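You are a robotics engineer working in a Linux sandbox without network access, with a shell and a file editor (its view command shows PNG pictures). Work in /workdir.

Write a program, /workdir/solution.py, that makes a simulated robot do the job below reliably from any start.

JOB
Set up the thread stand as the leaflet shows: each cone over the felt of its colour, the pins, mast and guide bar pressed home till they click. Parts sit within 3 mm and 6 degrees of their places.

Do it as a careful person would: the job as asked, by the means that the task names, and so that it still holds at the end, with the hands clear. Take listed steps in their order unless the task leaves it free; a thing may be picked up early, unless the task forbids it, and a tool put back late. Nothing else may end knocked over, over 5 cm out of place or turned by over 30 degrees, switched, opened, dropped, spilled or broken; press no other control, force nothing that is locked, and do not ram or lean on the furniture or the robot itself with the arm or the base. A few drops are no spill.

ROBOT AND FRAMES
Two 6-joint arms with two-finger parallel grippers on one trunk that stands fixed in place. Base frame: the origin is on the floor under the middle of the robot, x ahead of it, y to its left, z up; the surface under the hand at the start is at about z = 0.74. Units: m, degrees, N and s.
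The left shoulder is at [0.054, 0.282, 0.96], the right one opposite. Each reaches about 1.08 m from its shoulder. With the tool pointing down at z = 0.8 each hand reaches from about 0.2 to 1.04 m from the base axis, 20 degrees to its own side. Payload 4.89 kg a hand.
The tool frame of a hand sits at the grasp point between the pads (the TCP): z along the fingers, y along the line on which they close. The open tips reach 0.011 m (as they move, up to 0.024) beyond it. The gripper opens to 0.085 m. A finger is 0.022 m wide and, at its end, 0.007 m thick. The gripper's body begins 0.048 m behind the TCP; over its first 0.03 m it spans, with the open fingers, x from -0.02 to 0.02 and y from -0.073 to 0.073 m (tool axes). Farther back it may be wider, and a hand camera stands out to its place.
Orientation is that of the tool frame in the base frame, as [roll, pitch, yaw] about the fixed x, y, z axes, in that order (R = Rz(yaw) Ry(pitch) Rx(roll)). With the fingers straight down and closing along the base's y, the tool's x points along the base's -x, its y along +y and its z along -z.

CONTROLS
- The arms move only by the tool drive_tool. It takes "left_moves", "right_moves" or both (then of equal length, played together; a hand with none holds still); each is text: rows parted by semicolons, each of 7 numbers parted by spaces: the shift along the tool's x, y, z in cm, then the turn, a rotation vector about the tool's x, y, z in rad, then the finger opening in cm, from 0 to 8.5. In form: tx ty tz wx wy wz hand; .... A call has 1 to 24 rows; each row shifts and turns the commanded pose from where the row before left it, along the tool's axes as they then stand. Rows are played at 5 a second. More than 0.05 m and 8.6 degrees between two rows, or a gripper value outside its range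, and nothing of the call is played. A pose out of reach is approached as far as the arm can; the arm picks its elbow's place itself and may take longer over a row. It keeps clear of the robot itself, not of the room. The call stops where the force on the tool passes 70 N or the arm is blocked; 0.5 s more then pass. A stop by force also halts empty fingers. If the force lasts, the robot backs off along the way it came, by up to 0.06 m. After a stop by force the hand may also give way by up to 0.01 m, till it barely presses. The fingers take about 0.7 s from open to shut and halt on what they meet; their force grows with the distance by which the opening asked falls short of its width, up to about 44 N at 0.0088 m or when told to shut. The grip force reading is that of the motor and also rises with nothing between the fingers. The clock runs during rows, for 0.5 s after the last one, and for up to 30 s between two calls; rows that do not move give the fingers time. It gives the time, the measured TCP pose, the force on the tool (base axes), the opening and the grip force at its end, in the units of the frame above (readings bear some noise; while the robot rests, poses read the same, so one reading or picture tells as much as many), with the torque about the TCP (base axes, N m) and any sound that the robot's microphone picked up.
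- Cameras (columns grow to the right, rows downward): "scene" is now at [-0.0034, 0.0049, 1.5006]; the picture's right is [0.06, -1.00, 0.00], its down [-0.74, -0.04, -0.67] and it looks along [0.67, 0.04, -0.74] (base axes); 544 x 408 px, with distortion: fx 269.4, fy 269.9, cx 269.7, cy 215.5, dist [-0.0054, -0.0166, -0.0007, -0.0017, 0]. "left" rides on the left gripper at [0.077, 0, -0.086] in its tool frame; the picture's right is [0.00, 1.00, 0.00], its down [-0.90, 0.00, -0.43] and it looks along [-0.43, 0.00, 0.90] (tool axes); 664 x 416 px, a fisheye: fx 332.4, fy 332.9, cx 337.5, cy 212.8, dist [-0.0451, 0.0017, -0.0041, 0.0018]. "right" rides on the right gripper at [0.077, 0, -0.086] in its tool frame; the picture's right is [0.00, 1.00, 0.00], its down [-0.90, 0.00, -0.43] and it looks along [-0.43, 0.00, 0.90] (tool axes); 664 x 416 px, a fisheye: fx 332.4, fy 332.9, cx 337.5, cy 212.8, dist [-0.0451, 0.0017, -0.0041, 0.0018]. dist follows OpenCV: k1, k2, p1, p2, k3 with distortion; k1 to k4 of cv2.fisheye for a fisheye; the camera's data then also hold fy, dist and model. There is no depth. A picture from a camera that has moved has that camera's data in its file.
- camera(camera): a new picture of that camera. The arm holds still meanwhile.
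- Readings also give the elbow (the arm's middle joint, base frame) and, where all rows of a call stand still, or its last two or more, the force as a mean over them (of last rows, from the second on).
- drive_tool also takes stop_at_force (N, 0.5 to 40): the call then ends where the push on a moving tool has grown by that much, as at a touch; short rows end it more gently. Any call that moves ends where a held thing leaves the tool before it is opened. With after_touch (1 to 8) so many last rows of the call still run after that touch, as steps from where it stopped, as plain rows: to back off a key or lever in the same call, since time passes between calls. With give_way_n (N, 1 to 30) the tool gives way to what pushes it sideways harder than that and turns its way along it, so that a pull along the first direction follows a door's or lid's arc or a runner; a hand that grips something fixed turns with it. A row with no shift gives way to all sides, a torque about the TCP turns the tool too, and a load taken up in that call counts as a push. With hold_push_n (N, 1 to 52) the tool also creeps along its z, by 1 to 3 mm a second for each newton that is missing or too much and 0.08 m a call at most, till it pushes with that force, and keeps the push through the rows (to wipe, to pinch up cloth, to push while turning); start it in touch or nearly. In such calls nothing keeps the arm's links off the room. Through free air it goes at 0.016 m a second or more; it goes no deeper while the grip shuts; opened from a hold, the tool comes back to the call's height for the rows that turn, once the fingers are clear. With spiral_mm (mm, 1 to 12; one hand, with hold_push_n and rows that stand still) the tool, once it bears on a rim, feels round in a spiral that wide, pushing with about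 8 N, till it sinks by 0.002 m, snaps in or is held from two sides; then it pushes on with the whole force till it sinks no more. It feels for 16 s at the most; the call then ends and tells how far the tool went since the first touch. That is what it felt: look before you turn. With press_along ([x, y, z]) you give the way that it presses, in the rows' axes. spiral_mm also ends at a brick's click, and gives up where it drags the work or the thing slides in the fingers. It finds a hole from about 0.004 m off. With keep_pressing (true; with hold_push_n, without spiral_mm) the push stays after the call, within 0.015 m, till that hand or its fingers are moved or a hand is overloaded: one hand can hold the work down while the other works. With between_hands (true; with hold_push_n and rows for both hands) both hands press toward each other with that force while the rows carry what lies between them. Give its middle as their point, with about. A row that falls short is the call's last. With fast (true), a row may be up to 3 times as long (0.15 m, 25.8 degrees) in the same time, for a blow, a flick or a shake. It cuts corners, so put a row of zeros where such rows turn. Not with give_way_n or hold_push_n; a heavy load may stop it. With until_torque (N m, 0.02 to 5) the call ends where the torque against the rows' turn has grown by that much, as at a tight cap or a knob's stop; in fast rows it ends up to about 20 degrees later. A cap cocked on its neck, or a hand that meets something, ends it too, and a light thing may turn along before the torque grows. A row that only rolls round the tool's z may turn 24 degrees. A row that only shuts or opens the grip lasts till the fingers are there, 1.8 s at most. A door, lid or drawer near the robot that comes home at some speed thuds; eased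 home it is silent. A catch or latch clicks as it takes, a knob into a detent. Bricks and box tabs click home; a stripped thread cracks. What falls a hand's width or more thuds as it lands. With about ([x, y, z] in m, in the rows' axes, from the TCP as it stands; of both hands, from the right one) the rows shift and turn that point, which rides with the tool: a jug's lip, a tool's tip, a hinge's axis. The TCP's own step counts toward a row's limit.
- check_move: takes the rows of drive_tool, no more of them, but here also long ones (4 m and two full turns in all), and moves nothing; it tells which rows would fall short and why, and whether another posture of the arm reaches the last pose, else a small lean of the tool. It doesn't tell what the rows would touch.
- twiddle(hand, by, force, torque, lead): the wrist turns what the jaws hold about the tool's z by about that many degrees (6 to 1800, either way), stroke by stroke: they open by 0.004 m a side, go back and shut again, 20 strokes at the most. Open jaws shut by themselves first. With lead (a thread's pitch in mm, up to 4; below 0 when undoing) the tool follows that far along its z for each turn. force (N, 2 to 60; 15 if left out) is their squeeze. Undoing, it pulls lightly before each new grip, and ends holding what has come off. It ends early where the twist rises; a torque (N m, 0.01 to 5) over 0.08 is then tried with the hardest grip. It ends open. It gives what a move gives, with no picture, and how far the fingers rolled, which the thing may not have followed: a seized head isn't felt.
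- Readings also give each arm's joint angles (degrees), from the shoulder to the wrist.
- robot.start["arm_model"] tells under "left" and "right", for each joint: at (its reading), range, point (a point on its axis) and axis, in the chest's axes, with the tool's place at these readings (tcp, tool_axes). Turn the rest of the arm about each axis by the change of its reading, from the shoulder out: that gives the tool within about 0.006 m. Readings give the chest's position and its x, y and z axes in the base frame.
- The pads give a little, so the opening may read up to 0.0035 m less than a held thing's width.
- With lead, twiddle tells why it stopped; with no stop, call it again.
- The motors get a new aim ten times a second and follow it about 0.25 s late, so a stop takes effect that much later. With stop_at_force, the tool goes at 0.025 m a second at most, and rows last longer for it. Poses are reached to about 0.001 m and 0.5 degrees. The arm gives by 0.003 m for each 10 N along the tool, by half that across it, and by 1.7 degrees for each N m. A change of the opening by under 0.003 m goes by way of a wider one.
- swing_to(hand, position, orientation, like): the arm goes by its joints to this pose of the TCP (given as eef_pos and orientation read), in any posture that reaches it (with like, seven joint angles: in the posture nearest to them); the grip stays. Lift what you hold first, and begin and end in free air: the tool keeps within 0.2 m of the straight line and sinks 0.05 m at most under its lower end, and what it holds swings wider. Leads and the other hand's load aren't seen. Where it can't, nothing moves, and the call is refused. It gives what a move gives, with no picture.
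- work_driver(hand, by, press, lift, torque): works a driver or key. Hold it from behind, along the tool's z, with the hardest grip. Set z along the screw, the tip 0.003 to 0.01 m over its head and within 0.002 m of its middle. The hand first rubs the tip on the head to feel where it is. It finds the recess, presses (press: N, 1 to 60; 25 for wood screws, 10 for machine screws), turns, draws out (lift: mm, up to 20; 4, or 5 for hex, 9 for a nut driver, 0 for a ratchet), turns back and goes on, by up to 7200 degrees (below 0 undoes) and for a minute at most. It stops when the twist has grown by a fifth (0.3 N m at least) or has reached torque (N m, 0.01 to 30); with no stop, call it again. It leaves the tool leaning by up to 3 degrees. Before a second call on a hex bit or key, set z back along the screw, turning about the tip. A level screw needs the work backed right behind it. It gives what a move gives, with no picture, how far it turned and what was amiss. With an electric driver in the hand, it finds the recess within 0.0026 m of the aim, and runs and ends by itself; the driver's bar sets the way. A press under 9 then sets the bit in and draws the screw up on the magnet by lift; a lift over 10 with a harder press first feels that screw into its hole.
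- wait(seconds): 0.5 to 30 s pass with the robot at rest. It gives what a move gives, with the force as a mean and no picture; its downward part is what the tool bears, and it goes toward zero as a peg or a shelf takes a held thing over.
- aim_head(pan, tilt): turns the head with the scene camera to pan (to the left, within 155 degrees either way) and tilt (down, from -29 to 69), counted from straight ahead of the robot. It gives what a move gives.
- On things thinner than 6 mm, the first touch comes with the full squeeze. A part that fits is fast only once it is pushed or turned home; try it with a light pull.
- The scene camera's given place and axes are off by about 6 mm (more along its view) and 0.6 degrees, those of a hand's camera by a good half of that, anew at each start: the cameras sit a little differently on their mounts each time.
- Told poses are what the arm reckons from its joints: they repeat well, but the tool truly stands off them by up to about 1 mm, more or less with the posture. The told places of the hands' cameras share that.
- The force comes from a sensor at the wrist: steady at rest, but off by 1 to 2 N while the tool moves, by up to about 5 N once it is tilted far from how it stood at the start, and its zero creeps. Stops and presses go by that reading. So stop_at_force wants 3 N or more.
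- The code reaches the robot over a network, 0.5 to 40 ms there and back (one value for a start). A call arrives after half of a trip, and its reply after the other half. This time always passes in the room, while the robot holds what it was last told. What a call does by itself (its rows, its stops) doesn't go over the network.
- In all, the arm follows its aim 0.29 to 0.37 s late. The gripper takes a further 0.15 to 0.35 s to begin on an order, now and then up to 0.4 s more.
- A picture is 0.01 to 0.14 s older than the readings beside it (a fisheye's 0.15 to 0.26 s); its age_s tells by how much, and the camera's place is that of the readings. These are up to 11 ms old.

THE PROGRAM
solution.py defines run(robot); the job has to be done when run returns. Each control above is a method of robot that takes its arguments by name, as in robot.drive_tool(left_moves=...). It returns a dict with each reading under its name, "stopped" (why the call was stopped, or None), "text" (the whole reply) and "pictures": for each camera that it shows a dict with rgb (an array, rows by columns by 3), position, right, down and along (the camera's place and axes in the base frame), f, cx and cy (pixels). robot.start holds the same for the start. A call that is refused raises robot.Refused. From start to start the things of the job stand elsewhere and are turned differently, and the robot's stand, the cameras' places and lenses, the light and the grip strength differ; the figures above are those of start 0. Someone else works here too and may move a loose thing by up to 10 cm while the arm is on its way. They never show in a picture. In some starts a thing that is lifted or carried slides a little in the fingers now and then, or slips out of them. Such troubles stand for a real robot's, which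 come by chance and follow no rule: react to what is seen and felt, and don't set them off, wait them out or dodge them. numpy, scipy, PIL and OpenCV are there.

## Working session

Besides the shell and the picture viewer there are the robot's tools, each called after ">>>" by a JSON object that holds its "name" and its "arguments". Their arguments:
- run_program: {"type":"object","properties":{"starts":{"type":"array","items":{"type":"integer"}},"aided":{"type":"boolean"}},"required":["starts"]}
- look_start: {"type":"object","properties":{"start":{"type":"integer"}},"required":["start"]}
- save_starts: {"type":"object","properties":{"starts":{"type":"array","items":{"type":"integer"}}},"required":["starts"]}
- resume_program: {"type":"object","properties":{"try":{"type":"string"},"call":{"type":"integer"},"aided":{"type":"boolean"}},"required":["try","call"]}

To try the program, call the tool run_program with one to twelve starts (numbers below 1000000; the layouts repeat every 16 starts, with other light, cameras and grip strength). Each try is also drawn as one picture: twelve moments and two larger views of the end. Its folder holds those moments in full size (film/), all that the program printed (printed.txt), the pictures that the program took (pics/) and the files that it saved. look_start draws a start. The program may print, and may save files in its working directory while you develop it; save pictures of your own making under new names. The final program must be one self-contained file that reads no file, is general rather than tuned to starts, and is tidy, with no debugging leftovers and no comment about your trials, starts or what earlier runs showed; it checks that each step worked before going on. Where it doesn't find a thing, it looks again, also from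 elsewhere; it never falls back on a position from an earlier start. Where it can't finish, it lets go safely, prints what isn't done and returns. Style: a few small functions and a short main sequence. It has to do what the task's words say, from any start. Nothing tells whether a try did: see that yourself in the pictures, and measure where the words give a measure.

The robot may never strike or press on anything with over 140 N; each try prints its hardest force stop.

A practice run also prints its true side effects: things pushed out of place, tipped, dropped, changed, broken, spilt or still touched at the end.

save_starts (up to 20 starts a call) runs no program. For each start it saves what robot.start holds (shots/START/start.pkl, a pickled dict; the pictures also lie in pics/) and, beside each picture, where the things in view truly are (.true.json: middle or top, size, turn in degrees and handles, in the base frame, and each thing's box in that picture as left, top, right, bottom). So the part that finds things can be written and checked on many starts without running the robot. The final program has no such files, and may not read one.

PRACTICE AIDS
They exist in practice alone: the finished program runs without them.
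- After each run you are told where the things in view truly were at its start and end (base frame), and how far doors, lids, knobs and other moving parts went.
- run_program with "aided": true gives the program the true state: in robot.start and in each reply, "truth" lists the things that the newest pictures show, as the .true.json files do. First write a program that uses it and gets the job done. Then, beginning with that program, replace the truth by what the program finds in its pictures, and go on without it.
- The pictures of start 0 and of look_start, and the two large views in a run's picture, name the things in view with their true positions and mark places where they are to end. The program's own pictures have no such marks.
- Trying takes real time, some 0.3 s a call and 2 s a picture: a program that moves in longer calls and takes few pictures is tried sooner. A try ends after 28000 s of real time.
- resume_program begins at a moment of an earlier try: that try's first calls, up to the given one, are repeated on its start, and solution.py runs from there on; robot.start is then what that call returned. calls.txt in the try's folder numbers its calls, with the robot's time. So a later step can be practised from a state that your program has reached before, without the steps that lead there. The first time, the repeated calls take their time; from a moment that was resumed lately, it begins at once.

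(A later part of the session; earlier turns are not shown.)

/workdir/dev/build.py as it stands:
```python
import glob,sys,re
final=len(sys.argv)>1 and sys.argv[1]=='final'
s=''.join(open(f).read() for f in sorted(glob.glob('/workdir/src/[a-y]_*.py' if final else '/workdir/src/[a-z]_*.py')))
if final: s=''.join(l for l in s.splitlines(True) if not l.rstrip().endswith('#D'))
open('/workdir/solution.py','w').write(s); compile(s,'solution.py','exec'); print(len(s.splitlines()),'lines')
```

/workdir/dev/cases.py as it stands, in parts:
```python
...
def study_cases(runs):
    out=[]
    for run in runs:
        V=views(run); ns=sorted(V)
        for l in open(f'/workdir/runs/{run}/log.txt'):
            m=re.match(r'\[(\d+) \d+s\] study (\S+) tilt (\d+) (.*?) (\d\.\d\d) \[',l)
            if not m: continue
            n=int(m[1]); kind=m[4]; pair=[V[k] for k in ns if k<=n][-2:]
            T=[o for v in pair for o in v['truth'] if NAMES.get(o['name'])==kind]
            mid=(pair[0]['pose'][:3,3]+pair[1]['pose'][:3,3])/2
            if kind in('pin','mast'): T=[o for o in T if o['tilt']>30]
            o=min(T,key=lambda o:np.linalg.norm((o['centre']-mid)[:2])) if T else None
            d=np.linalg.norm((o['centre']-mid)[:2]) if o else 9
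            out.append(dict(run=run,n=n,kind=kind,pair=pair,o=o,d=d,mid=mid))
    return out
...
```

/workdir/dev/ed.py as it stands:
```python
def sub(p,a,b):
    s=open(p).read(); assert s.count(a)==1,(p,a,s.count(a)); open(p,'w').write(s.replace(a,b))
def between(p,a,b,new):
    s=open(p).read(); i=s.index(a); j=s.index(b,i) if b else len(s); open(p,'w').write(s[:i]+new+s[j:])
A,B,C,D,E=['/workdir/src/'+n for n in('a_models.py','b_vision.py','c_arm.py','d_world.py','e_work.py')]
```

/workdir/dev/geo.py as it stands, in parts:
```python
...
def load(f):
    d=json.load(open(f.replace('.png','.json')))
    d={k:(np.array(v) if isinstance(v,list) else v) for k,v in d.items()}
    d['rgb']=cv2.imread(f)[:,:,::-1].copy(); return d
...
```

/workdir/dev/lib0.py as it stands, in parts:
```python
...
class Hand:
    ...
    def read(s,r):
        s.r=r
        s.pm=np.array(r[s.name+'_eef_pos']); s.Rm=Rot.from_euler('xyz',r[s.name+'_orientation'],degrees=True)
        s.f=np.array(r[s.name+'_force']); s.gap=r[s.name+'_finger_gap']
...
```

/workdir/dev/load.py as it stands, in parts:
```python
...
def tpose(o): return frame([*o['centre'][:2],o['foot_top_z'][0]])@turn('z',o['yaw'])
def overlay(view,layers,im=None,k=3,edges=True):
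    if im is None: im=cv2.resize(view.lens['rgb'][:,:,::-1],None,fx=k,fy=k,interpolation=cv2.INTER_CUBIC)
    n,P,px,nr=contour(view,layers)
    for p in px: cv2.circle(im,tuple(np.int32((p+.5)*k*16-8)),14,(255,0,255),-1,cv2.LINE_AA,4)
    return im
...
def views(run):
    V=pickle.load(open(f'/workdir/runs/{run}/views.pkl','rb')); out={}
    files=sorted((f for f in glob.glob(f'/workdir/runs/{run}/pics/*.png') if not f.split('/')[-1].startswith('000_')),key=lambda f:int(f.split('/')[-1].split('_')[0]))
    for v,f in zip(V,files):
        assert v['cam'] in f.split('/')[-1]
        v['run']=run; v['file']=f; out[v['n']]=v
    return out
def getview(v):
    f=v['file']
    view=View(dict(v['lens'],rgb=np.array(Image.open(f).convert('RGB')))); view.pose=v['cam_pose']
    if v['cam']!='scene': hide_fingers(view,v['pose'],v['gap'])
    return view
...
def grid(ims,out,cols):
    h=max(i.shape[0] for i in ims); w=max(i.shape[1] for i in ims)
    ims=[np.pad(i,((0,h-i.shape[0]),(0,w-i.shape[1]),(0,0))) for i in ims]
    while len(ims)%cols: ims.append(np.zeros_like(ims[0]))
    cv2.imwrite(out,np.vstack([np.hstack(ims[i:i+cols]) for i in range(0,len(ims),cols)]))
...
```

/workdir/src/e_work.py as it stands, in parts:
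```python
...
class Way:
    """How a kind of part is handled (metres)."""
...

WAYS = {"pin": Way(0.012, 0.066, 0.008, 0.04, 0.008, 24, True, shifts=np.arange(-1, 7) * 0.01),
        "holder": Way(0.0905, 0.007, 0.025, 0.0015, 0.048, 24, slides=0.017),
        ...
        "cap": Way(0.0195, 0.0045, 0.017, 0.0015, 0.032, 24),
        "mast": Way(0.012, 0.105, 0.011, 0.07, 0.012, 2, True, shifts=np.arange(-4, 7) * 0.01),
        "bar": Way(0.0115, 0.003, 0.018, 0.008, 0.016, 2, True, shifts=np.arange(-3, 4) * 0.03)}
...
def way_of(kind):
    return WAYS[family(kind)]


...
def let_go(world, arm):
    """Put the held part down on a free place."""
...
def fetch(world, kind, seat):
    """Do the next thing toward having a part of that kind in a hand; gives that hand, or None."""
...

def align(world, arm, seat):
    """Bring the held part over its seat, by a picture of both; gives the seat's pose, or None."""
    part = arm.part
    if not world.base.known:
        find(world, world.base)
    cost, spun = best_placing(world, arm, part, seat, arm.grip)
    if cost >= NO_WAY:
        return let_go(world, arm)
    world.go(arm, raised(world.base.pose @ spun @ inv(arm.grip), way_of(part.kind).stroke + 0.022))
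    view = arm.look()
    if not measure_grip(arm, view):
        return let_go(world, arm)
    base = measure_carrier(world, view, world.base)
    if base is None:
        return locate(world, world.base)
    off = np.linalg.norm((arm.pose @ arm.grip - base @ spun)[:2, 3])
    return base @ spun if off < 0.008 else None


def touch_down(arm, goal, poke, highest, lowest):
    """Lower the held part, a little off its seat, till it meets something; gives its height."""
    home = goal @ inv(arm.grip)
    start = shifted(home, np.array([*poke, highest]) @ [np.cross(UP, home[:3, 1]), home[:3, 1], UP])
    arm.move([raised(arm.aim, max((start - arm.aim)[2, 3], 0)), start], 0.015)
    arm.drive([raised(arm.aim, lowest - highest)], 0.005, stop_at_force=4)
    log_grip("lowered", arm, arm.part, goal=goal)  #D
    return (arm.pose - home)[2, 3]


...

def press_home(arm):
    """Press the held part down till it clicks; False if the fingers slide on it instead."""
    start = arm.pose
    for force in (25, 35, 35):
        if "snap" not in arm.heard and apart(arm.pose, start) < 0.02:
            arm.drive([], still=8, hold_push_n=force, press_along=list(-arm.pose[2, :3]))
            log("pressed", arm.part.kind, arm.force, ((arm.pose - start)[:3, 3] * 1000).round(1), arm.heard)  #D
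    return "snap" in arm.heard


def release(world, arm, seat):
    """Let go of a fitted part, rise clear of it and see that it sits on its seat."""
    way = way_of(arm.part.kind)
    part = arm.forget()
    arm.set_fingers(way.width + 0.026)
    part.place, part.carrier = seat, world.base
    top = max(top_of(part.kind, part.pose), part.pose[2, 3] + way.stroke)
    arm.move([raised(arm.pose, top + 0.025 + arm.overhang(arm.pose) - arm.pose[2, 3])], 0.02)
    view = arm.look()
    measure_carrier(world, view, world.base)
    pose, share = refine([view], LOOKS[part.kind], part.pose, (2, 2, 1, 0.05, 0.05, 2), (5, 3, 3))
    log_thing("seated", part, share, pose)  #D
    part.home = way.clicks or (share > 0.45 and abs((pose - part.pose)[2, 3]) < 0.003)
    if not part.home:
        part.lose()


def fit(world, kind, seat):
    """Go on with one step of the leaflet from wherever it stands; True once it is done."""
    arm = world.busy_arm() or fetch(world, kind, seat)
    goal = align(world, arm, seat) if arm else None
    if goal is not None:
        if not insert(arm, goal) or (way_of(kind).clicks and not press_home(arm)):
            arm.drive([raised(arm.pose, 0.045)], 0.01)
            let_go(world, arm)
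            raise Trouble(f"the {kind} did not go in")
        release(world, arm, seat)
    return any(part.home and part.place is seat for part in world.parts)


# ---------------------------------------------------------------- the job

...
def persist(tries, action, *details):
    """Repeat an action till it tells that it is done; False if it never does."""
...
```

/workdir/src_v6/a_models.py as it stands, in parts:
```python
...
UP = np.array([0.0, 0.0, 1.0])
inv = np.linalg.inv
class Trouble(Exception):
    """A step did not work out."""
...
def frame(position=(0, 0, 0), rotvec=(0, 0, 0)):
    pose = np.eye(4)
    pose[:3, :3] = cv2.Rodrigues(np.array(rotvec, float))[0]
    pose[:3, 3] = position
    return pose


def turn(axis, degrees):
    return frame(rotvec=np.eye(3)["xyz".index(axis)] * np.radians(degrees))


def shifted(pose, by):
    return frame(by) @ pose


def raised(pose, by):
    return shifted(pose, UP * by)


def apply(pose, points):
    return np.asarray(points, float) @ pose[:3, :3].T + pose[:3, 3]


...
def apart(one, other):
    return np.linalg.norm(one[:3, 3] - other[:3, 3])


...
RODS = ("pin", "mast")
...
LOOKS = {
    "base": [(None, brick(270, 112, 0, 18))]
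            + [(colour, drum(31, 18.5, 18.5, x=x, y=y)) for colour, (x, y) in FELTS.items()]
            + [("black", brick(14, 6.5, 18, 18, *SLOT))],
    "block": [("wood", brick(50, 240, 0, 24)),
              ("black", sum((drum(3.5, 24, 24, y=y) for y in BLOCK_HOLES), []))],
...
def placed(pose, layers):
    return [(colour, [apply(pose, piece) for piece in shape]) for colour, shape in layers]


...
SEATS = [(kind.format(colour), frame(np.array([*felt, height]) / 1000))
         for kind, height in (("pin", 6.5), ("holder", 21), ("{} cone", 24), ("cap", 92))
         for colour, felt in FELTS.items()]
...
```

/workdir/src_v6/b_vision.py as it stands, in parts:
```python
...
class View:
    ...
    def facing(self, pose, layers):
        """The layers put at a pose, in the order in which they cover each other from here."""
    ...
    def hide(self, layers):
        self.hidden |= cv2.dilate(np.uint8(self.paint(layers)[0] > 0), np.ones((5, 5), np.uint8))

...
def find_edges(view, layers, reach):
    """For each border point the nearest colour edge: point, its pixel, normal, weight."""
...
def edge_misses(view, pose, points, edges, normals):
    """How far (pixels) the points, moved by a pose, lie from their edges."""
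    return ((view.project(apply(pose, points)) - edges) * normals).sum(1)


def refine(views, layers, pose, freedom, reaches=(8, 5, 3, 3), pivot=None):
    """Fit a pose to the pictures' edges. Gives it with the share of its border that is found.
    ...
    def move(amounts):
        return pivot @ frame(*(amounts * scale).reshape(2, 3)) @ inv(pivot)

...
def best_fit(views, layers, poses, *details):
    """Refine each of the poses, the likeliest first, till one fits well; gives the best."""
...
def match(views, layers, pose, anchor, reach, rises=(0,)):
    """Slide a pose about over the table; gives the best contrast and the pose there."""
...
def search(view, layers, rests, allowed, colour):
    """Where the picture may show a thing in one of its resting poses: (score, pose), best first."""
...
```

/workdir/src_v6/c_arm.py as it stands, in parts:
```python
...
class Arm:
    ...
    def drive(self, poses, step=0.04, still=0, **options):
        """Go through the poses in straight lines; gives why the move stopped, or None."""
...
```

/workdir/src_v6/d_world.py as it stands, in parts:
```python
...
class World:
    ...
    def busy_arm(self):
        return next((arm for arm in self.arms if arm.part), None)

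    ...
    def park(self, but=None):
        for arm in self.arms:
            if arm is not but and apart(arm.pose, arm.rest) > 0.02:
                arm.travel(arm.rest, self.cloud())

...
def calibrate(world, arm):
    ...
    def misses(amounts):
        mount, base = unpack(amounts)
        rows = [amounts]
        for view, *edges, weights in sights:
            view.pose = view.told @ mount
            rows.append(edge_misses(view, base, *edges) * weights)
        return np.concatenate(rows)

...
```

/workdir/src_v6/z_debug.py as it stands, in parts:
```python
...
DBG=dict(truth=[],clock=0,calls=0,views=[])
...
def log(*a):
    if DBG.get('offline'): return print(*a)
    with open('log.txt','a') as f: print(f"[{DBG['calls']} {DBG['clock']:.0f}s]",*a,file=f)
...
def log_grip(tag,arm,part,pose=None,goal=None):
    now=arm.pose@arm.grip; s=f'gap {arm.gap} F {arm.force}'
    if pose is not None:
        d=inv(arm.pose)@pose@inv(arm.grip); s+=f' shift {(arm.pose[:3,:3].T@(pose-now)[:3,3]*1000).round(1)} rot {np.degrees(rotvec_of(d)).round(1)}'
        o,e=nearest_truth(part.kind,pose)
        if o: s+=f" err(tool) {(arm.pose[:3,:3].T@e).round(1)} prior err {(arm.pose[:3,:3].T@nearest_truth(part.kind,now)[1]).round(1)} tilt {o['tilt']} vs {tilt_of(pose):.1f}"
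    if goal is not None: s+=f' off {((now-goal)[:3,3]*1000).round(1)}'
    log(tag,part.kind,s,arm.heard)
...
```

```bash
cd /workdir && python3 - <<'E'
exec(open('dev/ed.py').read())
between(E,'POKES = ','def align(','''# Where a part is tried, along the tool's x and y, the likeliest place first. The hand's camera
# looks from one side and places a held part a little too far from itself.
POKES = sorted(((0.0015 * (i + j % 2 / 2), 0.0013 * j) for i in range(-4, 4) for j in range(-2, 3)),
               key=lambda poke: np.hypot(poke[0] / 1.3, poke[1]))[:19] - np.array([0.0007, 0])
BESIDE = (0, 0.005)


def measure_grip(arm, view):
    """Update how the held part sits in the fingers; False if it can't be made out.

    How far a rod has slid along itself doesn't show well, and is left to be felt.
    """
    layers, held, rod = LOOKS[arm.part.kind], arm.pose @ arm.grip, arm.part.kind in RODS
    pivot = arm.pose @ frame((0, 0, 0.012))
    freedom = (1, 0.7, 0.5, 0.1, 0.8, 0.3) if rod else (1.5, 0.7, 0.5, 0.1, 0.4, 0.3)
    pose, share = refine([view], layers, held, freedom, (6, 3, 3), pivot)
    log_grip(f"in hand {share:.2f}", arm, arm.part, pose)  #D
    if share < 0.78 or apart(pose, held) > 0.003:
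        slips = product(range(-12, 13, 2), [0]) if rod else product((0, -8, 8), range(0, 25, 4))
        starts = [raised(pivot @ turn("y", swing) @ inv(pivot) @ held, -slide / 1000)
                  for swing, slide in slips]
        freedom = (0.7, 0.7, 0.3, 0.1, 2, 0.3) if rod else (1.2, 0.7, 2, 0.3, 3, 0.3)
        fits = [refine([view], layers, start, freedom, (6, 3, 3), pivot) for start in starts]
        pose, share = max([(pose, share + (0.08 if rod else 0.02))] + fits, key=lambda fit: fit[1])
        log_grip(f"  again {share:.2f}", arm, arm.part, pose)  #D
    if share > (0.65 if rod else 0.45):
        arm.grip = inv(arm.pose) @ pose
    view.hide(placed(arm.pose @ arm.grip, layers))
    return rod or share > 0.45


''')
between(E,'def touch_down(','def press_home(','''def hover(arm, home, poke, height):
    """Bring the tool to a height over a pose, and a little aside."""
    start = shifted(home, np.array([*poke, height]) @ [np.cross(UP, home[:3, 1]), home[:3, 1], UP])
    arm.move([raised(arm.aim, max((start - arm.aim)[2, 3], 0)), start], 0.015)


def touch_down(arm, home, lowest):
    """Lower the held part till it meets something; gives the tool's height over a pose.

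    A hard touch would swing a slender part round in the fingers.
    """
    step, force = (0.0015, 3) if way_of(arm.part.kind).clicks else (0.005, 4)
    arm.drive([raised(arm.aim, lowest - (arm.aim - home)[2, 3])], step, stop_at_force=force)
    log_grip("lowered", arm, arm.part, goal=home @ arm.grip)  #D
    return (arm.pose - home)[2, 3]


def feel_slide(arm, goal):
    """Touch down beside the hole, and note how far the part has slid in the fingers."""
    home, rim = goal @ inv(arm.grip), way_of(arm.part.kind).stroke
    hover(arm, home, BESIDE, rim + 0.02)
    slide = touch_down(arm, home, -0.008) - rim
    arm.grip = inv(arm.pose) @ raised(arm.pose @ arm.grip, -slide)
    log(f"slide {slide * 1000:.1f}")  #D
    return abs(slide)


def insert(arm, goal, pokes):
    """Lower the part onto its seat, feeling for the hole; False if it doesn't go in."""
    way, arm.heard = way_of(arm.part.kind), ""
    if way.clicks and feel_slide(arm, goal) > 0.0015:
        return False
    home, lowest = goal @ inv(arm.grip), way.slides or -0.008
    for poke in pokes:
        hover(arm, home, poke, way.stroke + 0.005)
        sunk = way.stroke - touch_down(arm, home, lowest)
        if way.clicks and 0.0006 < sunk < 0.003:
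            sunk = way.stroke - touch_down(arm, home, lowest)
        if "snap" in arm.heard or sunk > (0.003 if way.clicks else 0.008):
            return True
    return False


''')
between(E,'def fit(','# ---------------------------------------------------------------- the job','''def mount(world, arm, seat):
    """Put the held part on its seat, with a fresh look each time that it doesn't go in."""
    kind = arm.part.kind
    for count in (7, 7, 19, 19):
        goal = align(world, arm, seat)
        if goal is None:
            return
        inside = insert(arm, goal, POKES[:count])
        if inside and (not way_of(kind).clicks or press_home(arm)):
            return release(world, arm, seat)
        arm.drive([raised(arm.pose, 0.045 if inside else 0.02)], 0.01)
        if inside:
            break
    let_go(world, arm)
    raise Trouble(f"the {kind} did not go in")


def fit(world, kind, seat):
    """Go on with one step of the leaflet from wherever it stands; True once it is done."""
    arm = world.busy_arm() or fetch(world, kind, seat)
    if arm:
        mount(world, arm, seat)
    return any(part.home and part.place is seat for part in world.parts)


''')
sub(E,'"pin": Way(0.012,','"pin": Way(0.0115,')
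sub(E,'"mast": Way(0.012,','"mast": Way(0.0115,')
E
grep -n "mount" src/*.py | head; cat > src/z_exp.py <<'E'
def only_clicks(world):
    for kind,seat in SEATS[:3]+SEATS[12:]:
        print(kind,persist(8,fit,world,kind,seat),end='; ')
    world.park()
DBG['experiment']=only_clicks
E
python3 dev/build.py
```

```text
src/b_vision.py:187:    def move(amounts):
src/b_vision.py:188:        return pivot @ frame(*(amounts * scale).reshape(2, 3)) @ inv(pivot)
src/b_vision.py:197:        def misses(amounts):
src/b_vision.py:198:            return np.concatenate([edge_misses(view, move(amounts) @ back, *sight[:3])
src/d_world.py:339:    """Find how the hand's camera sits on its mount, from the base seen at several wrist turns."""
src/d_world.py:349:    def unpack(amounts):
src/d_world.py:350:        mount = frame(amounts[:3] * 0.003, amounts[3:6] * 0.006)
src/d_world.py:351:        x, y, yaw = amounts[6:] * 0.05
src/d_world.py:352:        return mount, world.base.pose @ frame((x, y, 0), (0, 0, yaw))
src/d_world.py:354:    def misses(amounts):
1714 lines
```

```bash
cd /workdir && python3 - <<'E'
exec(open('dev/ed.py').read())
sub(E,'def mount(','def install(')
sub(E,'        mount(world, arm, seat)','        install(world, arm, seat)')
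sub(E,'''feel_slide(arm, goal) > 0.0015:
        return False''','''feel_slide(arm, goal) > 0.0015:
        return "snap" in arm.heard''')
sub(E,'way.stroke + 0.005)','way.stroke + 0.006)')
E
python3 dev/build.py
```

```text
1714 lines
```

>>> {"name": "run_program", "arguments": {"starts": [69,51,66,70,24,54,1,37], "aided": true}}

```text
start 69: the program ran to its end; ended at 240 s after 134 calls; force stops 0; side effects: none; picture: runs/017_start69/film.png
truly, at the start (base frame, m): thread stand base middle [0.46, 0.03, 0.749], turned 84.0 degrees; black cone holder middle [0.448, 0.221, 0.757], turned 96.0 degrees; yellow thread cone middle [0.636, -0.047, 0.774], turned 76.0 degrees; blue spool cap middle [0.664, 0.108, 0.747], turned -122.0 degrees; black cone holder middle [0.743, 0.119, 0.757], turned -98.0 degrees; green thread cone middle [0.769, -0.239, 0.774], turned -22.0 degrees; blue spool cap middle [0.833, -0.068, 0.747], turned 1.0 degrees; black cone holder middle [0.563, 0.348, 0.757], turned -22.0 degrees; red thread cone middle [0.452, -0.234, 0.774], turned 113.0 degrees; blue spool cap middle [0.81, -0.164, 0.747], turned 177.0 degrees; spool pin middle [0.584, 0.215, 0.804], turned -95.0 degrees; spool pin middle [0.638, 0.21, 0.804], turned -95.0 degrees; spool pin middle [0.693, 0.206, 0.804], turned -95.0 degrees; flat mast middle [0.758, 0.2, 0.832], turned -95.0 degrees; orange guide bar middle [0.717, 0.321, 0.748], turned 158.0 degrees; wooden pin block middle [0.673, 0.207, 0.752], turned -95.0 degrees
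truly, at the end (base frame, m): thread stand base middle [0.46, 0.03, 0.749], turned 84.0 degrees; black cone holder middle [0.448, 0.221, 0.757], turned 96.0 degrees; yellow thread cone middle [0.636, -0.047, 0.774], turned 76.0 degrees; blue spool cap middle [0.664, 0.108, 0.747], turned -122.0 degrees; black cone holder middle [0.743, 0.119, 0.757], turned -98.0 degrees; green thread cone middle [0.769, -0.239, 0.774], turned -22.0 degrees; blue spool cap middle [0.833, -0.068, 0.747], turned 1.0 degrees; black cone holder middle [0.563, 0.348, 0.757], turned -22.0 degrees; red thread cone middle [0.452, -0.234, 0.774], turned 113.0 degrees; blue spool cap middle [0.81, -0.164, 0.747], turned 177.0 degrees; spool pin middle [0.465, -0.059, 0.798], turned -95.0 degrees; spool pin middle [0.474, 0.029, 0.799], turned -96.0 degrees; spool pin middle [0.483, 0.117, 0.798], turned -96.0 degrees; flat mast middle [0.422, 0.034, 0.827], turned -96.0 degrees; orange guide bar middle [0.422, 0.034, 0.904], turned 84.0 degrees
pin True; pin True; pin True; mast True; bar True;

start 51: the program ran to its end; ended at 424 s after 182 calls; force stops 0; side effects: none; picture: runs/017_start51/film.png
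truly, at the start (base frame, m): thread stand base middle [0.732, 0.013, 0.749], turned -86.0 degrees; black cone holder middle [0.764, 0.45, 0.757], turned -150.0 degrees; yellow thread cone middle [0.757, -0.189, 0.774], turned 177.0 degrees; blue spool cap middle [0.86, -0.305, 0.747], turned -172.0 degrees; black cone holder middle [0.457, 0.263, 0.757], turned 31.0 degrees; green thread cone middle [0.474, -0.107, 0.774], turned 22.0 degrees; blue spool cap middle [0.657, -0.274, 0.747], turned -95.0 degrees; black cone holder middle [0.556, 0.205, 0.757], turned -107.0 degrees; red thread cone middle [0.613, 0.115, 0.774], turned 81.0 degrees; blue spool cap middle [0.898, 0.024, 0.747], turned 169.0 degrees; spool pin middle [0.677, 0.323, 0.804], turned -111.0 degrees; spool pin middle [0.728, 0.304, 0.804], turned -111.0 degrees; spool pin middle [0.78, 0.284, 0.804], turned -111.0 degrees; flat mast middle [0.84, 0.262, 0.832], turned -111.0 degrees; orange guide bar middle [0.611, -0.074, 0.748], turned 82.0 degrees; wooden pin block middle [0.761, 0.291, 0.752], turned -111.0 degrees
truly, at the end (base frame, m): thread stand base middle [0.732, 0.013, 0.749], turned -86.0 degrees; black cone holder middle [0.764, 0.45, 0.757], turned -150.0 degrees; yellow thread cone middle [0.757, -0.189, 0.774], turned 177.0 degrees; blue spool cap middle [0.86, -0.305, 0.747], turned -172.0 degrees; black cone holder middle [0.457, 0.263, 0.757], turned 31.0 degrees; green thread cone middle [0.474, -0.107, 0.774], turned 22.0 degrees; blue spool cap middle [0.657, -0.274, 0.747], turned -95.0 degrees; black cone holder middle [0.556, 0.205, 0.757], turned -107.0 degrees; red thread cone middle [0.613, 0.115, 0.774], turned 81.0 degrees; blue spool cap middle [0.898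, 0.024, 0.747], turned 169.0 degrees; spool pin middle [0.712, 0.099, 0.799], turned -116.0 degrees; spool pin middle [0.718, 0.012, 0.798], turned -115.0 degrees; spool pin middle [0.725, -0.076, 0.798], turned -85.0 degrees; flat mast middle [0.77, 0.016, 0.827], turned -87.0 degrees; orange guide bar middle [0.77, 0.016, 0.904], turned 94.0 degrees
pin True; pin True; pin True; mast True; bar True;

start 66: the program ran to its end; ended at 388 s after 180 calls; force stops 0; side effects: none; picture: runs/017_start66/film.png
truly, at the start (base frame, m): thread stand base middle [0.59, 0.031, 0.749], turned -3.0 degrees; black cone holder middle [0.737, 0.312, 0.757], turned 69.0 degrees; yellow thread cone middle [0.884, -0.138, 0.774], turned -88.0 degrees; blue spool cap middle [0.798, -0.097, 0.747], turned 36.0 degrees; black cone holder middle [0.52, 0.321, 0.757], turned 82.0 degrees; green thread cone middle [0.602, -0.136, 0.774], turned -177.0 degrees; blue spool cap middle [0.779, -0.317, 0.747], turned 100.0 degrees; black cone holder middle [0.841, 0.43, 0.757], turned 151.0 degrees; red thread cone middle [0.801, 0.066, 0.774], turned -128.0 degrees; blue spool cap middle [0.663, -0.142, 0.747], turned -176.0 degrees; spool pin middle [0.56, 0.168, 0.804], turned -86.0 degrees; spool pin middle [0.615, 0.172, 0.804], turned -86.0 degrees; spool pin middle [0.67, 0.175, 0.804], turned -86.0 degrees; flat mast middle [0.734, 0.179, 0.832], turned -86.0 degrees; orange guide bar middle [0.948, 0.169, 0.748], turned -105.0 degrees; wooden pin block middle [0.65, 0.174, 0.752], turned -86.0 degrees
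truly, at the end (base frame, m): thread stand base middle [0.589, 0.031, 0.749], turned -3.0 degrees; black cone holder middle [0.737, 0.312, 0.757], turned 69.0 degrees; yellow thread cone middle [0.884, -0.138, 0.774], turned -88.0 degrees; blue spool cap middle [0.798, -0.097, 0.747], turned 36.0 degrees; black cone holder middle [0.52, 0.321, 0.757], turned 82.0 degrees; green thread cone middle [0.602, -0.136, 0.774], turned -177.0 degrees; blue spool cap middle [0.779, -0.317, 0.747], turned 100.0 degrees; black cone holder middle [0.841, 0.43, 0.757], turned 151.0 degrees; red thread cone middle [0.801, 0.066, 0.774], turned -128.0 degrees; blue spool cap middle [0.663, -0.142, 0.747], turned -176.0 degrees; spool pin middle [0.501, 0.021, 0.799], turned -31.0 degrees; spool pin middle [0.589, 0.017, 0.799], turned -32.0 degrees; spool pin middle [0.677, 0.013, 0.798], turned 178.0 degrees; flat mast middle [0.591, 0.069, 0.827], turned 177.0 degrees; orange guide bar middle [0.591, 0.069, 0.904], turned 177.0 degrees
pin True; pin True; pin True; mast True; bar True;

start 70: the program ran to its end; ended at 271 s after 135 calls; force stops 0; side effects: none; picture: runs/017_start70/film.png
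truly, at the start (base frame, m): thread stand base middle [0.68, 0.128, 0.749], turned -87.0 degrees; black cone holder middle [0.526, 0.143, 0.757], turned -36.0 degrees; yellow thread cone middle [0.949, -0.167, 0.774], turned 126.0 degrees; blue spool cap middle [0.875, -0.043, 0.747], turned -176.0 degrees; black cone holder middle [0.419, 0.266, 0.757], turned 62.0 degrees; green thread cone middle [0.792, -0.122, 0.774], turned -105.0 degrees; blue spool cap middle [0.639, -0.068, 0.747], turned -29.0 degrees; black cone holder middle [0.567, 0.34, 0.757], turned 84.0 degrees; red thread cone middle [0.478, -0.001, 0.774], turned 62.0 degrees; blue spool cap middle [0.671, -0.165, 0.747], turned -104.0 degrees; spool pin middle [0.655, 0.321, 0.804], turned -80.0 degrees; spool pin middle [0.709, 0.33, 0.804], turned -80.0 degrees; spool pin middle [0.763, 0.339, 0.804], turned -80.0 degrees; flat mast middle [0.827, 0.35, 0.832], turned -80.0 degrees; orange guide bar middle [0.813, 0.073, 0.748], turned 80.0 degrees; wooden pin block middle [0.743, 0.336, 0.752], turned -80.0 degrees
truly, at the end (base frame, m): thread stand base middle [0.68, 0.127, 0.749], turned -87.0 degrees; black cone holder middle [0.526, 0.143, 0.757], turned -36.0 degrees; yellow thread cone middle [0.949, -0.167, 0.774], turned 126.0 degrees; blue spool cap middle [0.875, -0.043, 0.747], turned -176.0 degrees; black cone holder middle [0.419, 0.266, 0.757], turned 62.0 degrees; green thread cone middle [0.792, -0.122, 0.774], turned -105.0 degrees; blue spool cap middle [0.639, -0.068, 0.747], turned -29.0 degrees; black cone holder middle [0.567, 0.34, 0.757], turned 84.0 degrees; red thread cone middle [0.478, -0.001, 0.774], turned 62.0 degrees; blue spool cap middle [0.671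, -0.165, 0.747], turned -104.0 degrees; spool pin middle [0.661, 0.214, 0.799], turned -87.0 degrees; spool pin middle [0.666, 0.126, 0.799], turned -85.0 degrees; spool pin middle [0.671, 0.039, 0.799], turned -71.0 degrees; flat mast middle [0.718, 0.129, 0.827], turned -87.0 degrees; orange guide bar middle [0.718, 0.129, 0.904], turned 93.0 degrees
pin True; pin True; pin True; mast True; bar True;

start 24: the program ran to its end; ended at 249 s after 133 calls; force stops 0; side effects: none; picture: runs/017_start24/film.png
truly, at the start (base frame, m): thread stand base middle [0.747, 0.078, 0.749], turned -89.0 degrees; black cone holder middle [0.517, 0.284, 0.757], turned -2.0 degrees; yellow thread cone middle [0.712, -0.124, 0.774], turned -99.0 degrees; blue spool cap middle [0.806, -0.217, 0.747], turned -65.0 degrees; black cone holder middle [0.815, 0.427, 0.757], turned 178.0 degrees; green thread cone middle [0.904, 0.198, 0.774], turned 108.0 degrees; blue spool cap middle [0.534, -0.003, 0.747], turned 93.0 degrees; black cone holder middle [0.589, 0.27, 0.757], turned -114.0 degrees; red thread cone middle [0.547, 0.105, 0.774], turned -26.0 degrees; blue spool cap middle [0.647, -0.009, 0.747], turned -90.0 degrees; spool pin middle [0.73, 0.351, 0.804], turned -106.0 degrees; spool pin middle [0.783, 0.336, 0.804], turned -106.0 degrees; spool pin middle [0.836, 0.32, 0.804], turned -106.0 degrees; flat mast middle [0.898, 0.302, 0.832], turned -106.0 degrees; orange guide bar middle [0.892, 0.044, 0.748], turned 91.0 degrees; wooden pin block middle [0.816, 0.326, 0.752], turned -106.0 degrees
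truly, at the end (base frame, m): thread stand base middle [0.747, 0.078, 0.749], turned -89.0 degrees; black cone holder middle [0.517, 0.284, 0.757], turned -2.0 degrees; yellow thread cone middle [0.712, -0.124, 0.774], turned -99.0 degrees; blue spool cap middle [0.806, -0.217, 0.747], turned -65.0 degrees; black cone holder middle [0.815, 0.427, 0.757], turned 178.0 degrees; green thread cone middle [0.904, 0.198, 0.774], turned 108.0 degrees; blue spool cap middle [0.534, -0.003, 0.747], turned 93.0 degrees; black cone holder middle [0.589, 0.27, 0.757], turned -114.0 degrees; red thread cone middle [0.547, 0.105, 0.774], turned -26.0 degrees; blue spool cap middle [0.647, -0.009, 0.747], turned -90.0 degrees; spool pin middle [0.732, 0.166, 0.799], turned -103.0 degrees; spool pin middle [0.733, 0.078, 0.799], turned -104.0 degrees; spool pin middle [0.735, -0.01, 0.799], turned -89.0 degrees; flat mast middle [0.785, 0.079, 0.827], turned -88.0 degrees; orange guide bar middle [0.785, 0.079, 0.904], turned 91.0 degrees
pin True; pin True; pin True; mast True; bar True;

start 54: the program ran to its end; ended at 248 s after 134 calls; force stops 0; side effects: none; picture: runs/017_start54/film.png
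truly, at the start (base frame, m): thread stand base middle [0.68, 0.128, 0.749], turned -87.0 degrees; black cone holder middle [0.526, 0.143, 0.757], turned -36.0 degrees; yellow thread cone middle [0.949, -0.167, 0.774], turned 126.0 degrees; blue spool cap middle [0.875, -0.043, 0.747], turned -176.0 degrees; black cone holder middle [0.419, 0.266, 0.757], turned 62.0 degrees; green thread cone middle [0.792, -0.122, 0.774], turned -105.0 degrees; blue spool cap middle [0.639, -0.068, 0.747], turned -29.0 degrees; black cone holder middle [0.567, 0.34, 0.757], turned 84.0 degrees; red thread cone middle [0.478, -0.001, 0.774], turned 62.0 degrees; blue spool cap middle [0.671, -0.165, 0.747], turned -104.0 degrees; spool pin middle [0.655, 0.321, 0.804], turned -80.0 degrees; spool pin middle [0.709, 0.33, 0.804], turned -80.0 degrees; spool pin middle [0.763, 0.339, 0.804], turned -80.0 degrees; flat mast middle [0.827, 0.35, 0.832], turned -80.0 degrees; orange guide bar middle [0.813, 0.073, 0.748], turned 80.0 degrees; wooden pin block middle [0.743, 0.336, 0.752], turned -80.0 degrees
truly, at the end (base frame, m): thread stand base middle [0.68, 0.128, 0.749], turned -87.0 degrees; black cone holder middle [0.526, 0.143, 0.757], turned -36.0 degrees; yellow thread cone middle [0.949, -0.167, 0.774], turned 126.0 degrees; blue spool cap middle [0.875, -0.043, 0.747], turned -176.0 degrees; black cone holder middle [0.419, 0.266, 0.757], turned 62.0 degrees; green thread cone middle [0.792, -0.122, 0.774], turned -105.0 degrees; blue spool cap middle [0.639, -0.068, 0.747], turned -29.0 degrees; black cone holder middle [0.567, 0.34, 0.757], turned 84.0 degrees; red thread cone middle [0.478, -0.001, 0.774], turned 62.0 degrees; blue spool cap middle [0.671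, -0.165, 0.747], turned -104.0 degrees; spool pin middle [0.661, 0.215, 0.799], turned -87.0 degrees; spool pin middle [0.666, 0.127, 0.799], turned -87.0 degrees; spool pin middle [0.671, 0.039, 0.798], turned -88.0 degrees; flat mast middle [0.718, 0.13, 0.827], turned -87.0 degrees; orange guide bar middle [0.718, 0.13, 0.904], turned 93.0 degrees
pin True; pin True; pin True; mast True; bar True;

start 1: the program ran to its end; ended at 247 s after 136 calls; force stops 0; side effects: none; picture: runs/017_start1/film.png
truly, at the start (base frame, m): thread stand base middle [0.648, 0.089, 0.749], turned 24.0 degrees; black cone holder middle [0.551, 0.247, 0.757], turned 124.0 degrees; yellow thread cone middle [0.946, -0.047, 0.774], turned 36.0 degrees; blue spool cap middle [1.044, -0.192, 0.747], turned -74.0 degrees; black cone holder middle [0.672, 0.457, 0.757], turned -12.0 degrees; green thread cone middle [0.688, -0.274, 0.774], turned 101.0 degrees; blue spool cap middle [0.866, 0.015, 0.747], turned 45.0 degrees; black cone holder middle [0.844, 0.432, 0.757], turned -120.0 degrees; red thread cone middle [0.643, -0.129, 0.774], turned 33.0 degrees; blue spool cap middle [0.865, -0.179, 0.747], turned 152.0 degrees; spool pin middle [0.735, 0.314, 0.804], turned -82.0 degrees; spool pin middle [0.79, 0.321, 0.804], turned -82.0 degrees; spool pin middle [0.844, 0.329, 0.804], turned -82.0 degrees; flat mast middle [0.909, 0.338, 0.832], turned -82.0 degrees; orange guide bar middle [0.929, 0.116, 0.748], turned -147.0 degrees; wooden pin block middle [0.825, 0.326, 0.752], turned -82.0 degrees
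truly, at the end (base frame, m): thread stand base middle [0.648, 0.09, 0.749], turned 24.0 degrees; black cone holder middle [0.551, 0.247, 0.757], turned 124.0 degrees; yellow thread cone middle [0.946, -0.047, 0.774], turned 36.0 degrees; blue spool cap middle [1.044, -0.192, 0.747], turned -74.0 degrees; black cone holder middle [0.672, 0.457, 0.757], turned -12.0 degrees; green thread cone middle [0.688, -0.274, 0.774], turned 101.0 degrees; blue spool cap middle [0.866, 0.015, 0.747], turned 45.0 degrees; black cone holder middle [0.844, 0.432, 0.757], turned -120.0 degrees; red thread cone middle [0.643, -0.129, 0.774], turned 33.0 degrees; blue spool cap middle [0.865, -0.179, 0.747], turned 152.0 degrees; spool pin middle [0.573, 0.041, 0.799], turned -154.0 degrees; spool pin middle [0.654, 0.076, 0.799], turned -156.0 degrees; spool pin middle [0.734, 0.113, 0.799], turned -155.0 degrees; flat mast middle [0.632, 0.124, 0.827], turned -156.0 degrees; orange guide bar middle [0.632, 0.124, 0.904], turned -156.0 degrees
pin True; pin True; pin True; mast True; bar True;

start 37: the program ran to its end; ended at 270 s after 150 calls; force stops 0; side effects: none; picture: runs/017_start37/film.png
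truly, at the start (base frame, m): thread stand base middle [0.46, 0.03, 0.749], turned 84.0 degrees; black cone holder middle [0.448, 0.221, 0.757], turned 96.0 degrees; yellow thread cone middle [0.636, -0.047, 0.774], turned 76.0 degrees; blue spool cap middle [0.664, 0.108, 0.747], turned -122.0 degrees; black cone holder middle [0.743, 0.119, 0.757], turned -98.0 degrees; green thread cone middle [0.769, -0.239, 0.774], turned -22.0 degrees; blue spool cap middle [0.833, -0.068, 0.747], turned 1.0 degrees; black cone holder middle [0.563, 0.348, 0.757], turned -22.0 degrees; red thread cone middle [0.452, -0.234, 0.774], turned 113.0 degrees; blue spool cap middle [0.81, -0.164, 0.747], turned 177.0 degrees; spool pin middle [0.584, 0.215, 0.804], turned -95.0 degrees; spool pin middle [0.638, 0.21, 0.804], turned -95.0 degrees; spool pin middle [0.693, 0.206, 0.804], turned -95.0 degrees; flat mast middle [0.758, 0.2, 0.832], turned -95.0 degrees; orange guide bar middle [0.717, 0.321, 0.748], turned 158.0 degrees; wooden pin block middle [0.673, 0.207, 0.752], turned -95.0 degrees
truly, at the end (base frame, m): thread stand base middle [0.46, 0.031, 0.749], turned 84.0 degrees; black cone holder middle [0.448, 0.221, 0.757], turned 96.0 degrees; yellow thread cone middle [0.636, -0.047, 0.774], turned 76.0 degrees; blue spool cap middle [0.664, 0.108, 0.747], turned -122.0 degrees; black cone holder middle [0.743, 0.119, 0.757], turned -98.0 degrees; green thread cone middle [0.769, -0.239, 0.774], turned -22.0 degrees; blue spool cap middle [0.833, -0.068, 0.747], turned 1.0 degrees; black cone holder middle [0.563, 0.348, 0.757], turned -22.0 degrees; red thread cone middle [0.452, -0.234, 0.774], turned 113.0 degrees; blue spool cap middle [0.81, -0.164,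 0.747], turned 177.0 degrees; spool pin middle [0.465, -0.058, 0.799], turned -97.0 degrees; spool pin middle [0.474, 0.029, 0.799], turned -98.0 degrees; spool pin middle [0.483, 0.117, 0.799], turned -97.0 degrees; flat mast middle [0.422, 0.035, 0.827], turned -98.0 degrees; orange guide bar middle [0.422, 0.035, 0.904], turned 84.0 degrees
pin True; pin True; pin True; mast True; bar True;
```

```bash
cd /workdir && cat > dev/ins.py <<'E'
import glob,re,sys
for f in sorted(glob.glob(f'/workdir/runs/{sys.argv[1]}_start*/log.txt')):
    s=f.split('start')[1][:-8]+': '
    first=False
    for l in open(f):
        l=re.sub(' +',' ',l)
        m=re.search(r'in hand (\S+) (pin|mast|bar)',l)
        if m: s+=f' | {m[2]} {m[1]}'; first=True; act=True
        elif 'in hand' in l: act=False
        if not 'act' in dir() or not act: 
            if 'TROUBLE' in l: s+=' !'+l.split('TROUBLE')[1].strip()[4:30]+'!'
            continue
        m=re.search(r'again (\S+).*rot \[(.*?)\]',l)
        if m: s+=f'>{m[1]}@{float(m[2].split()[1]):.0f}'
        m=re.search(r'slide (\S+)',l)
        if m: s+=f' s{m[1]}'
        m=re.search(r'lowered .*off \[(.*?)\]',l)
        if m:
            if not first: s+=f' {float(m[1].split()[2]):.0f}'
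            first=False
        if 'pressed' in l: s+=' P' if 'snap' in l else ' p'
        if 'TROUBLE' in l: s+=' !'+l.split('TROUBLE')[1].strip()[4:30]+'!'
    print(s)
E
python3 dev/ins.py 017
```

```text
1:  | pin 0.71>0.79@-1 s-0.3 8 P | pin 0.76>0.84@-1 s0.1 11 8 P | pin 0.75>0.83@-0 s-0.2 8 P | mast 0.83 s0.2 1 P | bar 0.86 s0.6 1
24:  | pin 0.85 s0.8 8 P | pin 0.70>0.78@-0 s-0.1 8 P | pin 0.79 s-0.2 8 P | mast 0.97 s0.3 -0 | bar 0.87 s0.4 1
37:  | pin 0.85 s-0.8 8 P | pin 0.72>0.80@-0 s-0.5 9 8 P | pin 0.80 s0.2 7 P | mast 0.99 s-0.1 1 P | bar 0.25>0.49@-9 s-4.1 | bar 0.48>0.90@9 s0.2 12 11 12 12 7 P
51:  | pin 0.90 s0.4 8 P | pin 0.84 s-0.2 8 P | pin 0.88 s-0.6 7 P | mast 1.00 s-0.2 -0 | bar 0.88 s0.4 1
54:  | pin 0.92 s-0.2 8 P | pin 0.90 s-0.3 8 P | pin 0.98 s-0.4 8 P | mast 0.99 s0.3 -0 | bar 0.91 s0.6 9 0
66:  | pin 0.69>0.77@-0 s0.2 7 P | pin 0.76>0.84@-0 s-0.2 7 P | pin 0.93 s-0.2 8 P | mast 0.69>0.77@1 s-0.3 3 P | bar 0.84 s0.6 12 12 1
69:  | pin 0.98 s-0.4 8 P | pin 0.96 s-0.2 7 P | pin 0.92 s-0.0 8 P | mast 0.98 s0.2 1 P | bar 0.87 s0.4 1
70:  | pin 0.96 s-0.6 9 8 P | pin 0.81 s-0.5 8 P | pin 0.87 s-0.2 8 P | mast 0.98 s-0.1 1 P | bar 0.87 s0.3 0
```

```bash
cd /workdir && grep -v "travel\|lowered" runs/017_start37/log.txt | tail -16 | cut -c1-220; cat > dev/t13.py <<'E'
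exec(open('/workdir/dev/load.py').read())
ims=[]
for spec in sys.argv[2:]:
    st,n=spec.split(':'); v=views(f'{sys.argv[1]}_start{st}')[int(n)]; view=getview(v)
    ims.append(overlay(view,view.facing(v['pose']@v['grip'],LOOKS[v['kind']]),k=1.0))
grid(ims,'/workdir/o.png',2)
E
N=$(grep "in hand.* bar" runs/017_start37/log.txt | sed 's/^\[\([0-9]*\).*/37:\1/'); python3 dev/t13.py 017 $N
```

```text
[115 211s] seated mast 0.94 [0.4227 0.0359 0.7464] 80.7 err [ 0.8  0.9 -0.1] yaw -1.3 tilt 0
[115 211s] plan bar: left cost 1.7 lean 0 roll 23
[118 217s] measured bar 0.79 [0.7172 0.3223 0.7405] 155.2 err [0.2 1.3 1. ] yaw -2.8 tilt 0
[121 221s] shut bar gap 0.018 F [0.9 1.4 0.4] snap
[126 229s] in hand 0.25 bar gap 0.018 F [ 0.6  1.6 -0.2] shift [ 0.3 -1.   0.1] rot [0.  0.1 0.7] err(tool) [ 0.6 -1.5 -0.5] prior err [ 0.3 -0.6 -0.6] tilt 1 vs 0.5 snap
[126 229s]   again 0.49 bar gap 0.018 F [ 0.6  1.6 -0.2] shift [-1.9  0.2  5.3] rot [-0.2 -9.3  2.4] err(tool) [-0.2 -0.4  4.8] prior err [ 0.3 -0.6 -0.6] tilt 1 vs 9.2 snap
[126 229s] carrier base 0.96 [0.4596 0.0303 0.7397] 81.7 err [-0.4 -0.7 -0. ] yaw -2.3 tilt 0
[128 236s] slide -4.1
[132 239s] in hand 0.48 bar gap 0.018 F [ 0.9  1.1 -0.6] shift [ 0.5 -0.3  0.5] rot [0.  0.3 0.1] err(tool) [0.9 0.5 0.5] prior err [ 0.4  0.8 -0. ] tilt 9 vs 0.3 
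[132 239s]   again 0.90 bar gap 0.018 F [ 0.9  1.1 -0.6] shift [ 2.6 -0.2 -1. ] rot [0.1 8.8 0.3] err(tool) [ 1.7  0.7 -1.1] prior err [ 0.4  0.8 -0. ] tilt 9 vs 8.8 
[132 239s] carrier base 0.99 [0.4581 0.0307 0.7396] 81.7 err [-1.9 -0.3 -0.1] yaw -2.3 tilt 0
[134 245s] slide 0.2
[145 262s]   drive left [0.422 0.034 0.924] gap 0.018 heard snap |  
[145 262s] pressed bar [-3.7  5.9 24.2] [ 0.3 -0.1 -6.4] snap
[149 266s] carrier base 1.00 [0.4598 0.0303 0.7398] 81.7 err [-0.2 -0.7  0. ] yaw -2.3 tilt 0
[149 266s] seated bar 0.92 [0.4226 0.0359 0.8968] 82.0 err [0.6 0.9 1.3] yaw -2.0 tilt 0
```

View /workdir/o.png

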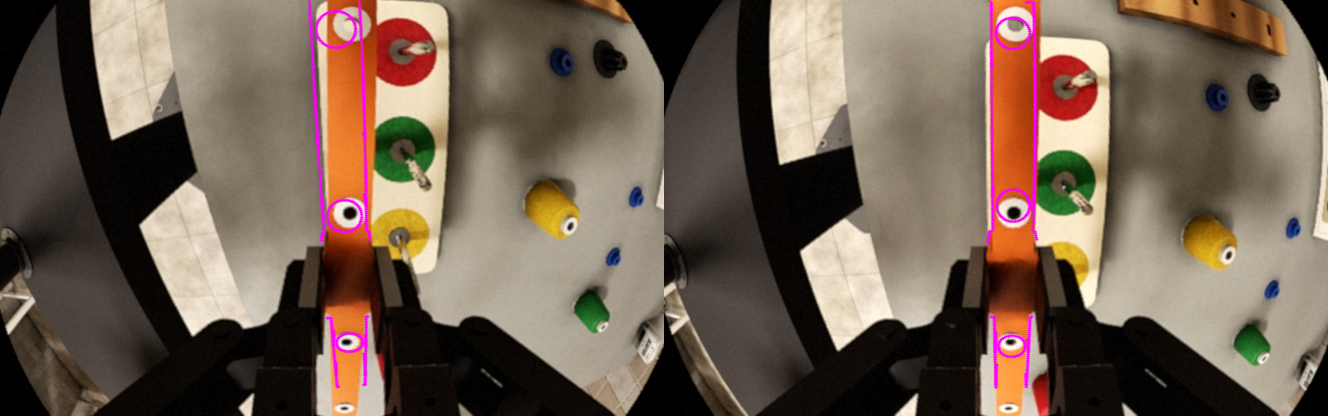

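```bash
cd /workdir && cat > dev/cal.py <<'E'
import glob,re,sys,numpy as np
np.set_printoptions(precision=2,suppress=True,linewidth=200)
R=[]
for f in sorted(sum([glob.glob(f'runs/{r}_start*/log.txt') for r in sys.argv[1].split(',')],[])):
    for l in open(f):
        m=re.search(r'calibration (\w+) \[(.*?)\] \[(.*?)\]',l)
        if m: R.append(np.array((m[2]+' '+m[3]).split(),float)); 
        if m and np.abs(R[-1][3:]).max()>1.2: print(f[5:-8],m[1],R[-1])
R=np.array(R); print(len(R),R.mean(0),R.std(0)); print(np.corrcoef(R.T))
E
python3 dev/cal.py 009,010,011,017
```

```text
009_start24 right [ 3.76 -2.5   4.08 -0.5  -1.25  1.78]
010_start31 left [-1.73  0.22 -4.58  0.1   0.37 -1.26]
010_start36 right [-8.29  0.01 -3.86  0.01  1.93 -3.82]
010_start37 left [-0.69  0.3   1.18 -0.43 -1.02  2.  ]
011_start43 right [-3.24  1.29 -0.41  0.07  1.84 -3.18]
011_start49 left [ 1.07  0.07 -1.48  0.02 -0.82  1.26]
011_start51 left [-0.46 -1.73 -6.17 -0.23 -0.04  1.4 ]
017_start37 left [-0.48  0.4   1.21 -0.39 -1.12  2.24]
017_start51 left [-0.41 -1.35 -6.18 -0.13 -0.05  1.6 ]
88 [-0.2  -0.33 -0.62 -0.17  0.05  0.02] [2.38 2.1  4.13 0.2  0.46 0.84]
[[ 1.   -0.    0.11  0.06 -0.45  0.37]
 [-0.    1.    0.25  0.09 -0.07  0.05]
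 [ 0.11  0.25  1.    0.06 -0.23  0.15]
 [ 0.06  0.09  0.06  1.    0.17 -0.05]
 [-0.45 -0.07 -0.23  0.17  1.   -0.85]
 [ 0.37  0.05  0.15 -0.05 -0.85  1.  ]]
```

```bash
cd /workdir && cat > dev/cal2.py <<'E'
exec(open('/workdir/dev/load.py').read())
import os
layers=LOOKS['base']; out={}
runs=[os.path.basename(f) for r in sys.argv[1].split(',') for f in sorted(glob.glob(f'runs/{r}_start*'))]
for run in runs:
    V=views(run); N=sorted(V)
    for l in open(f'runs/{run}/log.txt'):
        m=re.match(r'\[(\d+) .*calibration (\w+)',l)
        if not m: continue
        ns=[n for n in N if n<=int(m[1])][-4:]; sights=[]
        o=[o for o in V[ns[0]]['truth'] if 'base' in o['name']][0]; B=tpose(o)
        for n in ns:
            view=getview(V[n]); view.pose=view.told
            pose=best_fit([view],layers,[B],(8,8,2,0.05,0.05,4),(14,8,4,3,3))[0]
            pose=refine([view],layers,pose,(4,4,4,1,1,2),(4,3,3))[0]
            points,*edges=find_edges(view,placed(pose,layers),3); sights.append((view,apply(inv(pose),points),*edges))
        for w in (1,10,30,100):
            def misses(a):
                mount=frame(a[:3]*0.003,a[3:6]*0.006); x,y,yaw=a[6:]*0.05; base=B@frame((x,y,0),(0,0,yaw))
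                rows=[a*np.array([1,1,1,w,w,w,1,1,1])]
                for view,*edges,weights in sights:
                    view.pose=view.told@mount; rows.append(edge_misses(view,base,*edges)*weights)
                return np.concatenate(rows)
            fit=least_squares(misses,np.zeros(9),loss='soft_l1',f_scale=0.5); a=fit.x
            out.setdefault(w,[]).append([*a[:3]*3,*np.degrees(a[3:6]*0.006),*a[6:8]*50,np.degrees(a[8]*0.05),np.percentile(np.abs(fit.fun),80)])
np.set_printoptions(precision=2)
for w,R in out.items():
    R=np.array(R); print(w,len(R),'mean',R.mean(0),'\n     sd',R.std(0),'max yaw',np.abs(R[:,8]).max().round(2))
E
python3 dev/cal2.py 010,017
```

```text
1 40 mean [-0.29 -0.41 -1.87 -0.21  0.09 -0.02  0.09 -0.11  0.21  0.38] 
     sd [2.25 1.93 3.64 0.18 0.49 0.92 0.91 0.79 1.04 0.06] max yaw 4.58
10 40 mean [-0.25 -0.33 -1.87 -0.18  0.08  0.    0.08 -0.12  0.19  0.39] 
     sd [2.09 1.92 3.64 0.17 0.22 0.02 0.91 0.79 0.28 0.06] max yaw 0.79
30 40 mean [-0.16 -0.15 -1.86 -0.14  0.06  0.    0.08 -0.12  0.19  0.4 ] 
     sd [2.03 1.91 3.64 0.14 0.17 0.   0.92 0.79 0.28 0.07] max yaw 0.78
100 40 mean [ 0.06  0.32 -1.83 -0.02  0.01  0.    0.09 -0.12  0.17  0.46] 
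     sd [2.   2.   3.63 0.04 0.03 0.   0.93 0.79 0.26 0.07] max yaw 0.65
```

```bash
cd /workdir && python3 - <<'E'
exec(open('dev/ed.py').read())
sub(D,'''        rows = [amounts]
''','''        rows = [amounts * np.repeat([1, 10, 1], 3)]    # a twist of the camera hardly shows
''')
between(E,'def press_home(','def release(','''def press_home(arm):
    """Press the held part down till it clicks; False if the fingers slide on it instead."""
    start = arm.pose
    for force in (25, 35, 35):
        arm.drive([], still=8, hold_push_n=force, press_along=list(-arm.pose[2, :3]))
        log("pressed", arm.part.kind, arm.force, ((arm.pose - start)[:3, 3] * 1000).round(1), arm.heard)  #D
        if "snap" in arm.heard or apart(arm.pose, start) > 0.02:
            break
    return "snap" in arm.heard


''')
E
cp dev/z_exp_drops.py src/z_exp.py; head -1 src/z_exp.py; python3 dev/build.py
```

```text
EXPERIMENT=dict(drops=0,kinds=None)
1764 lines
```

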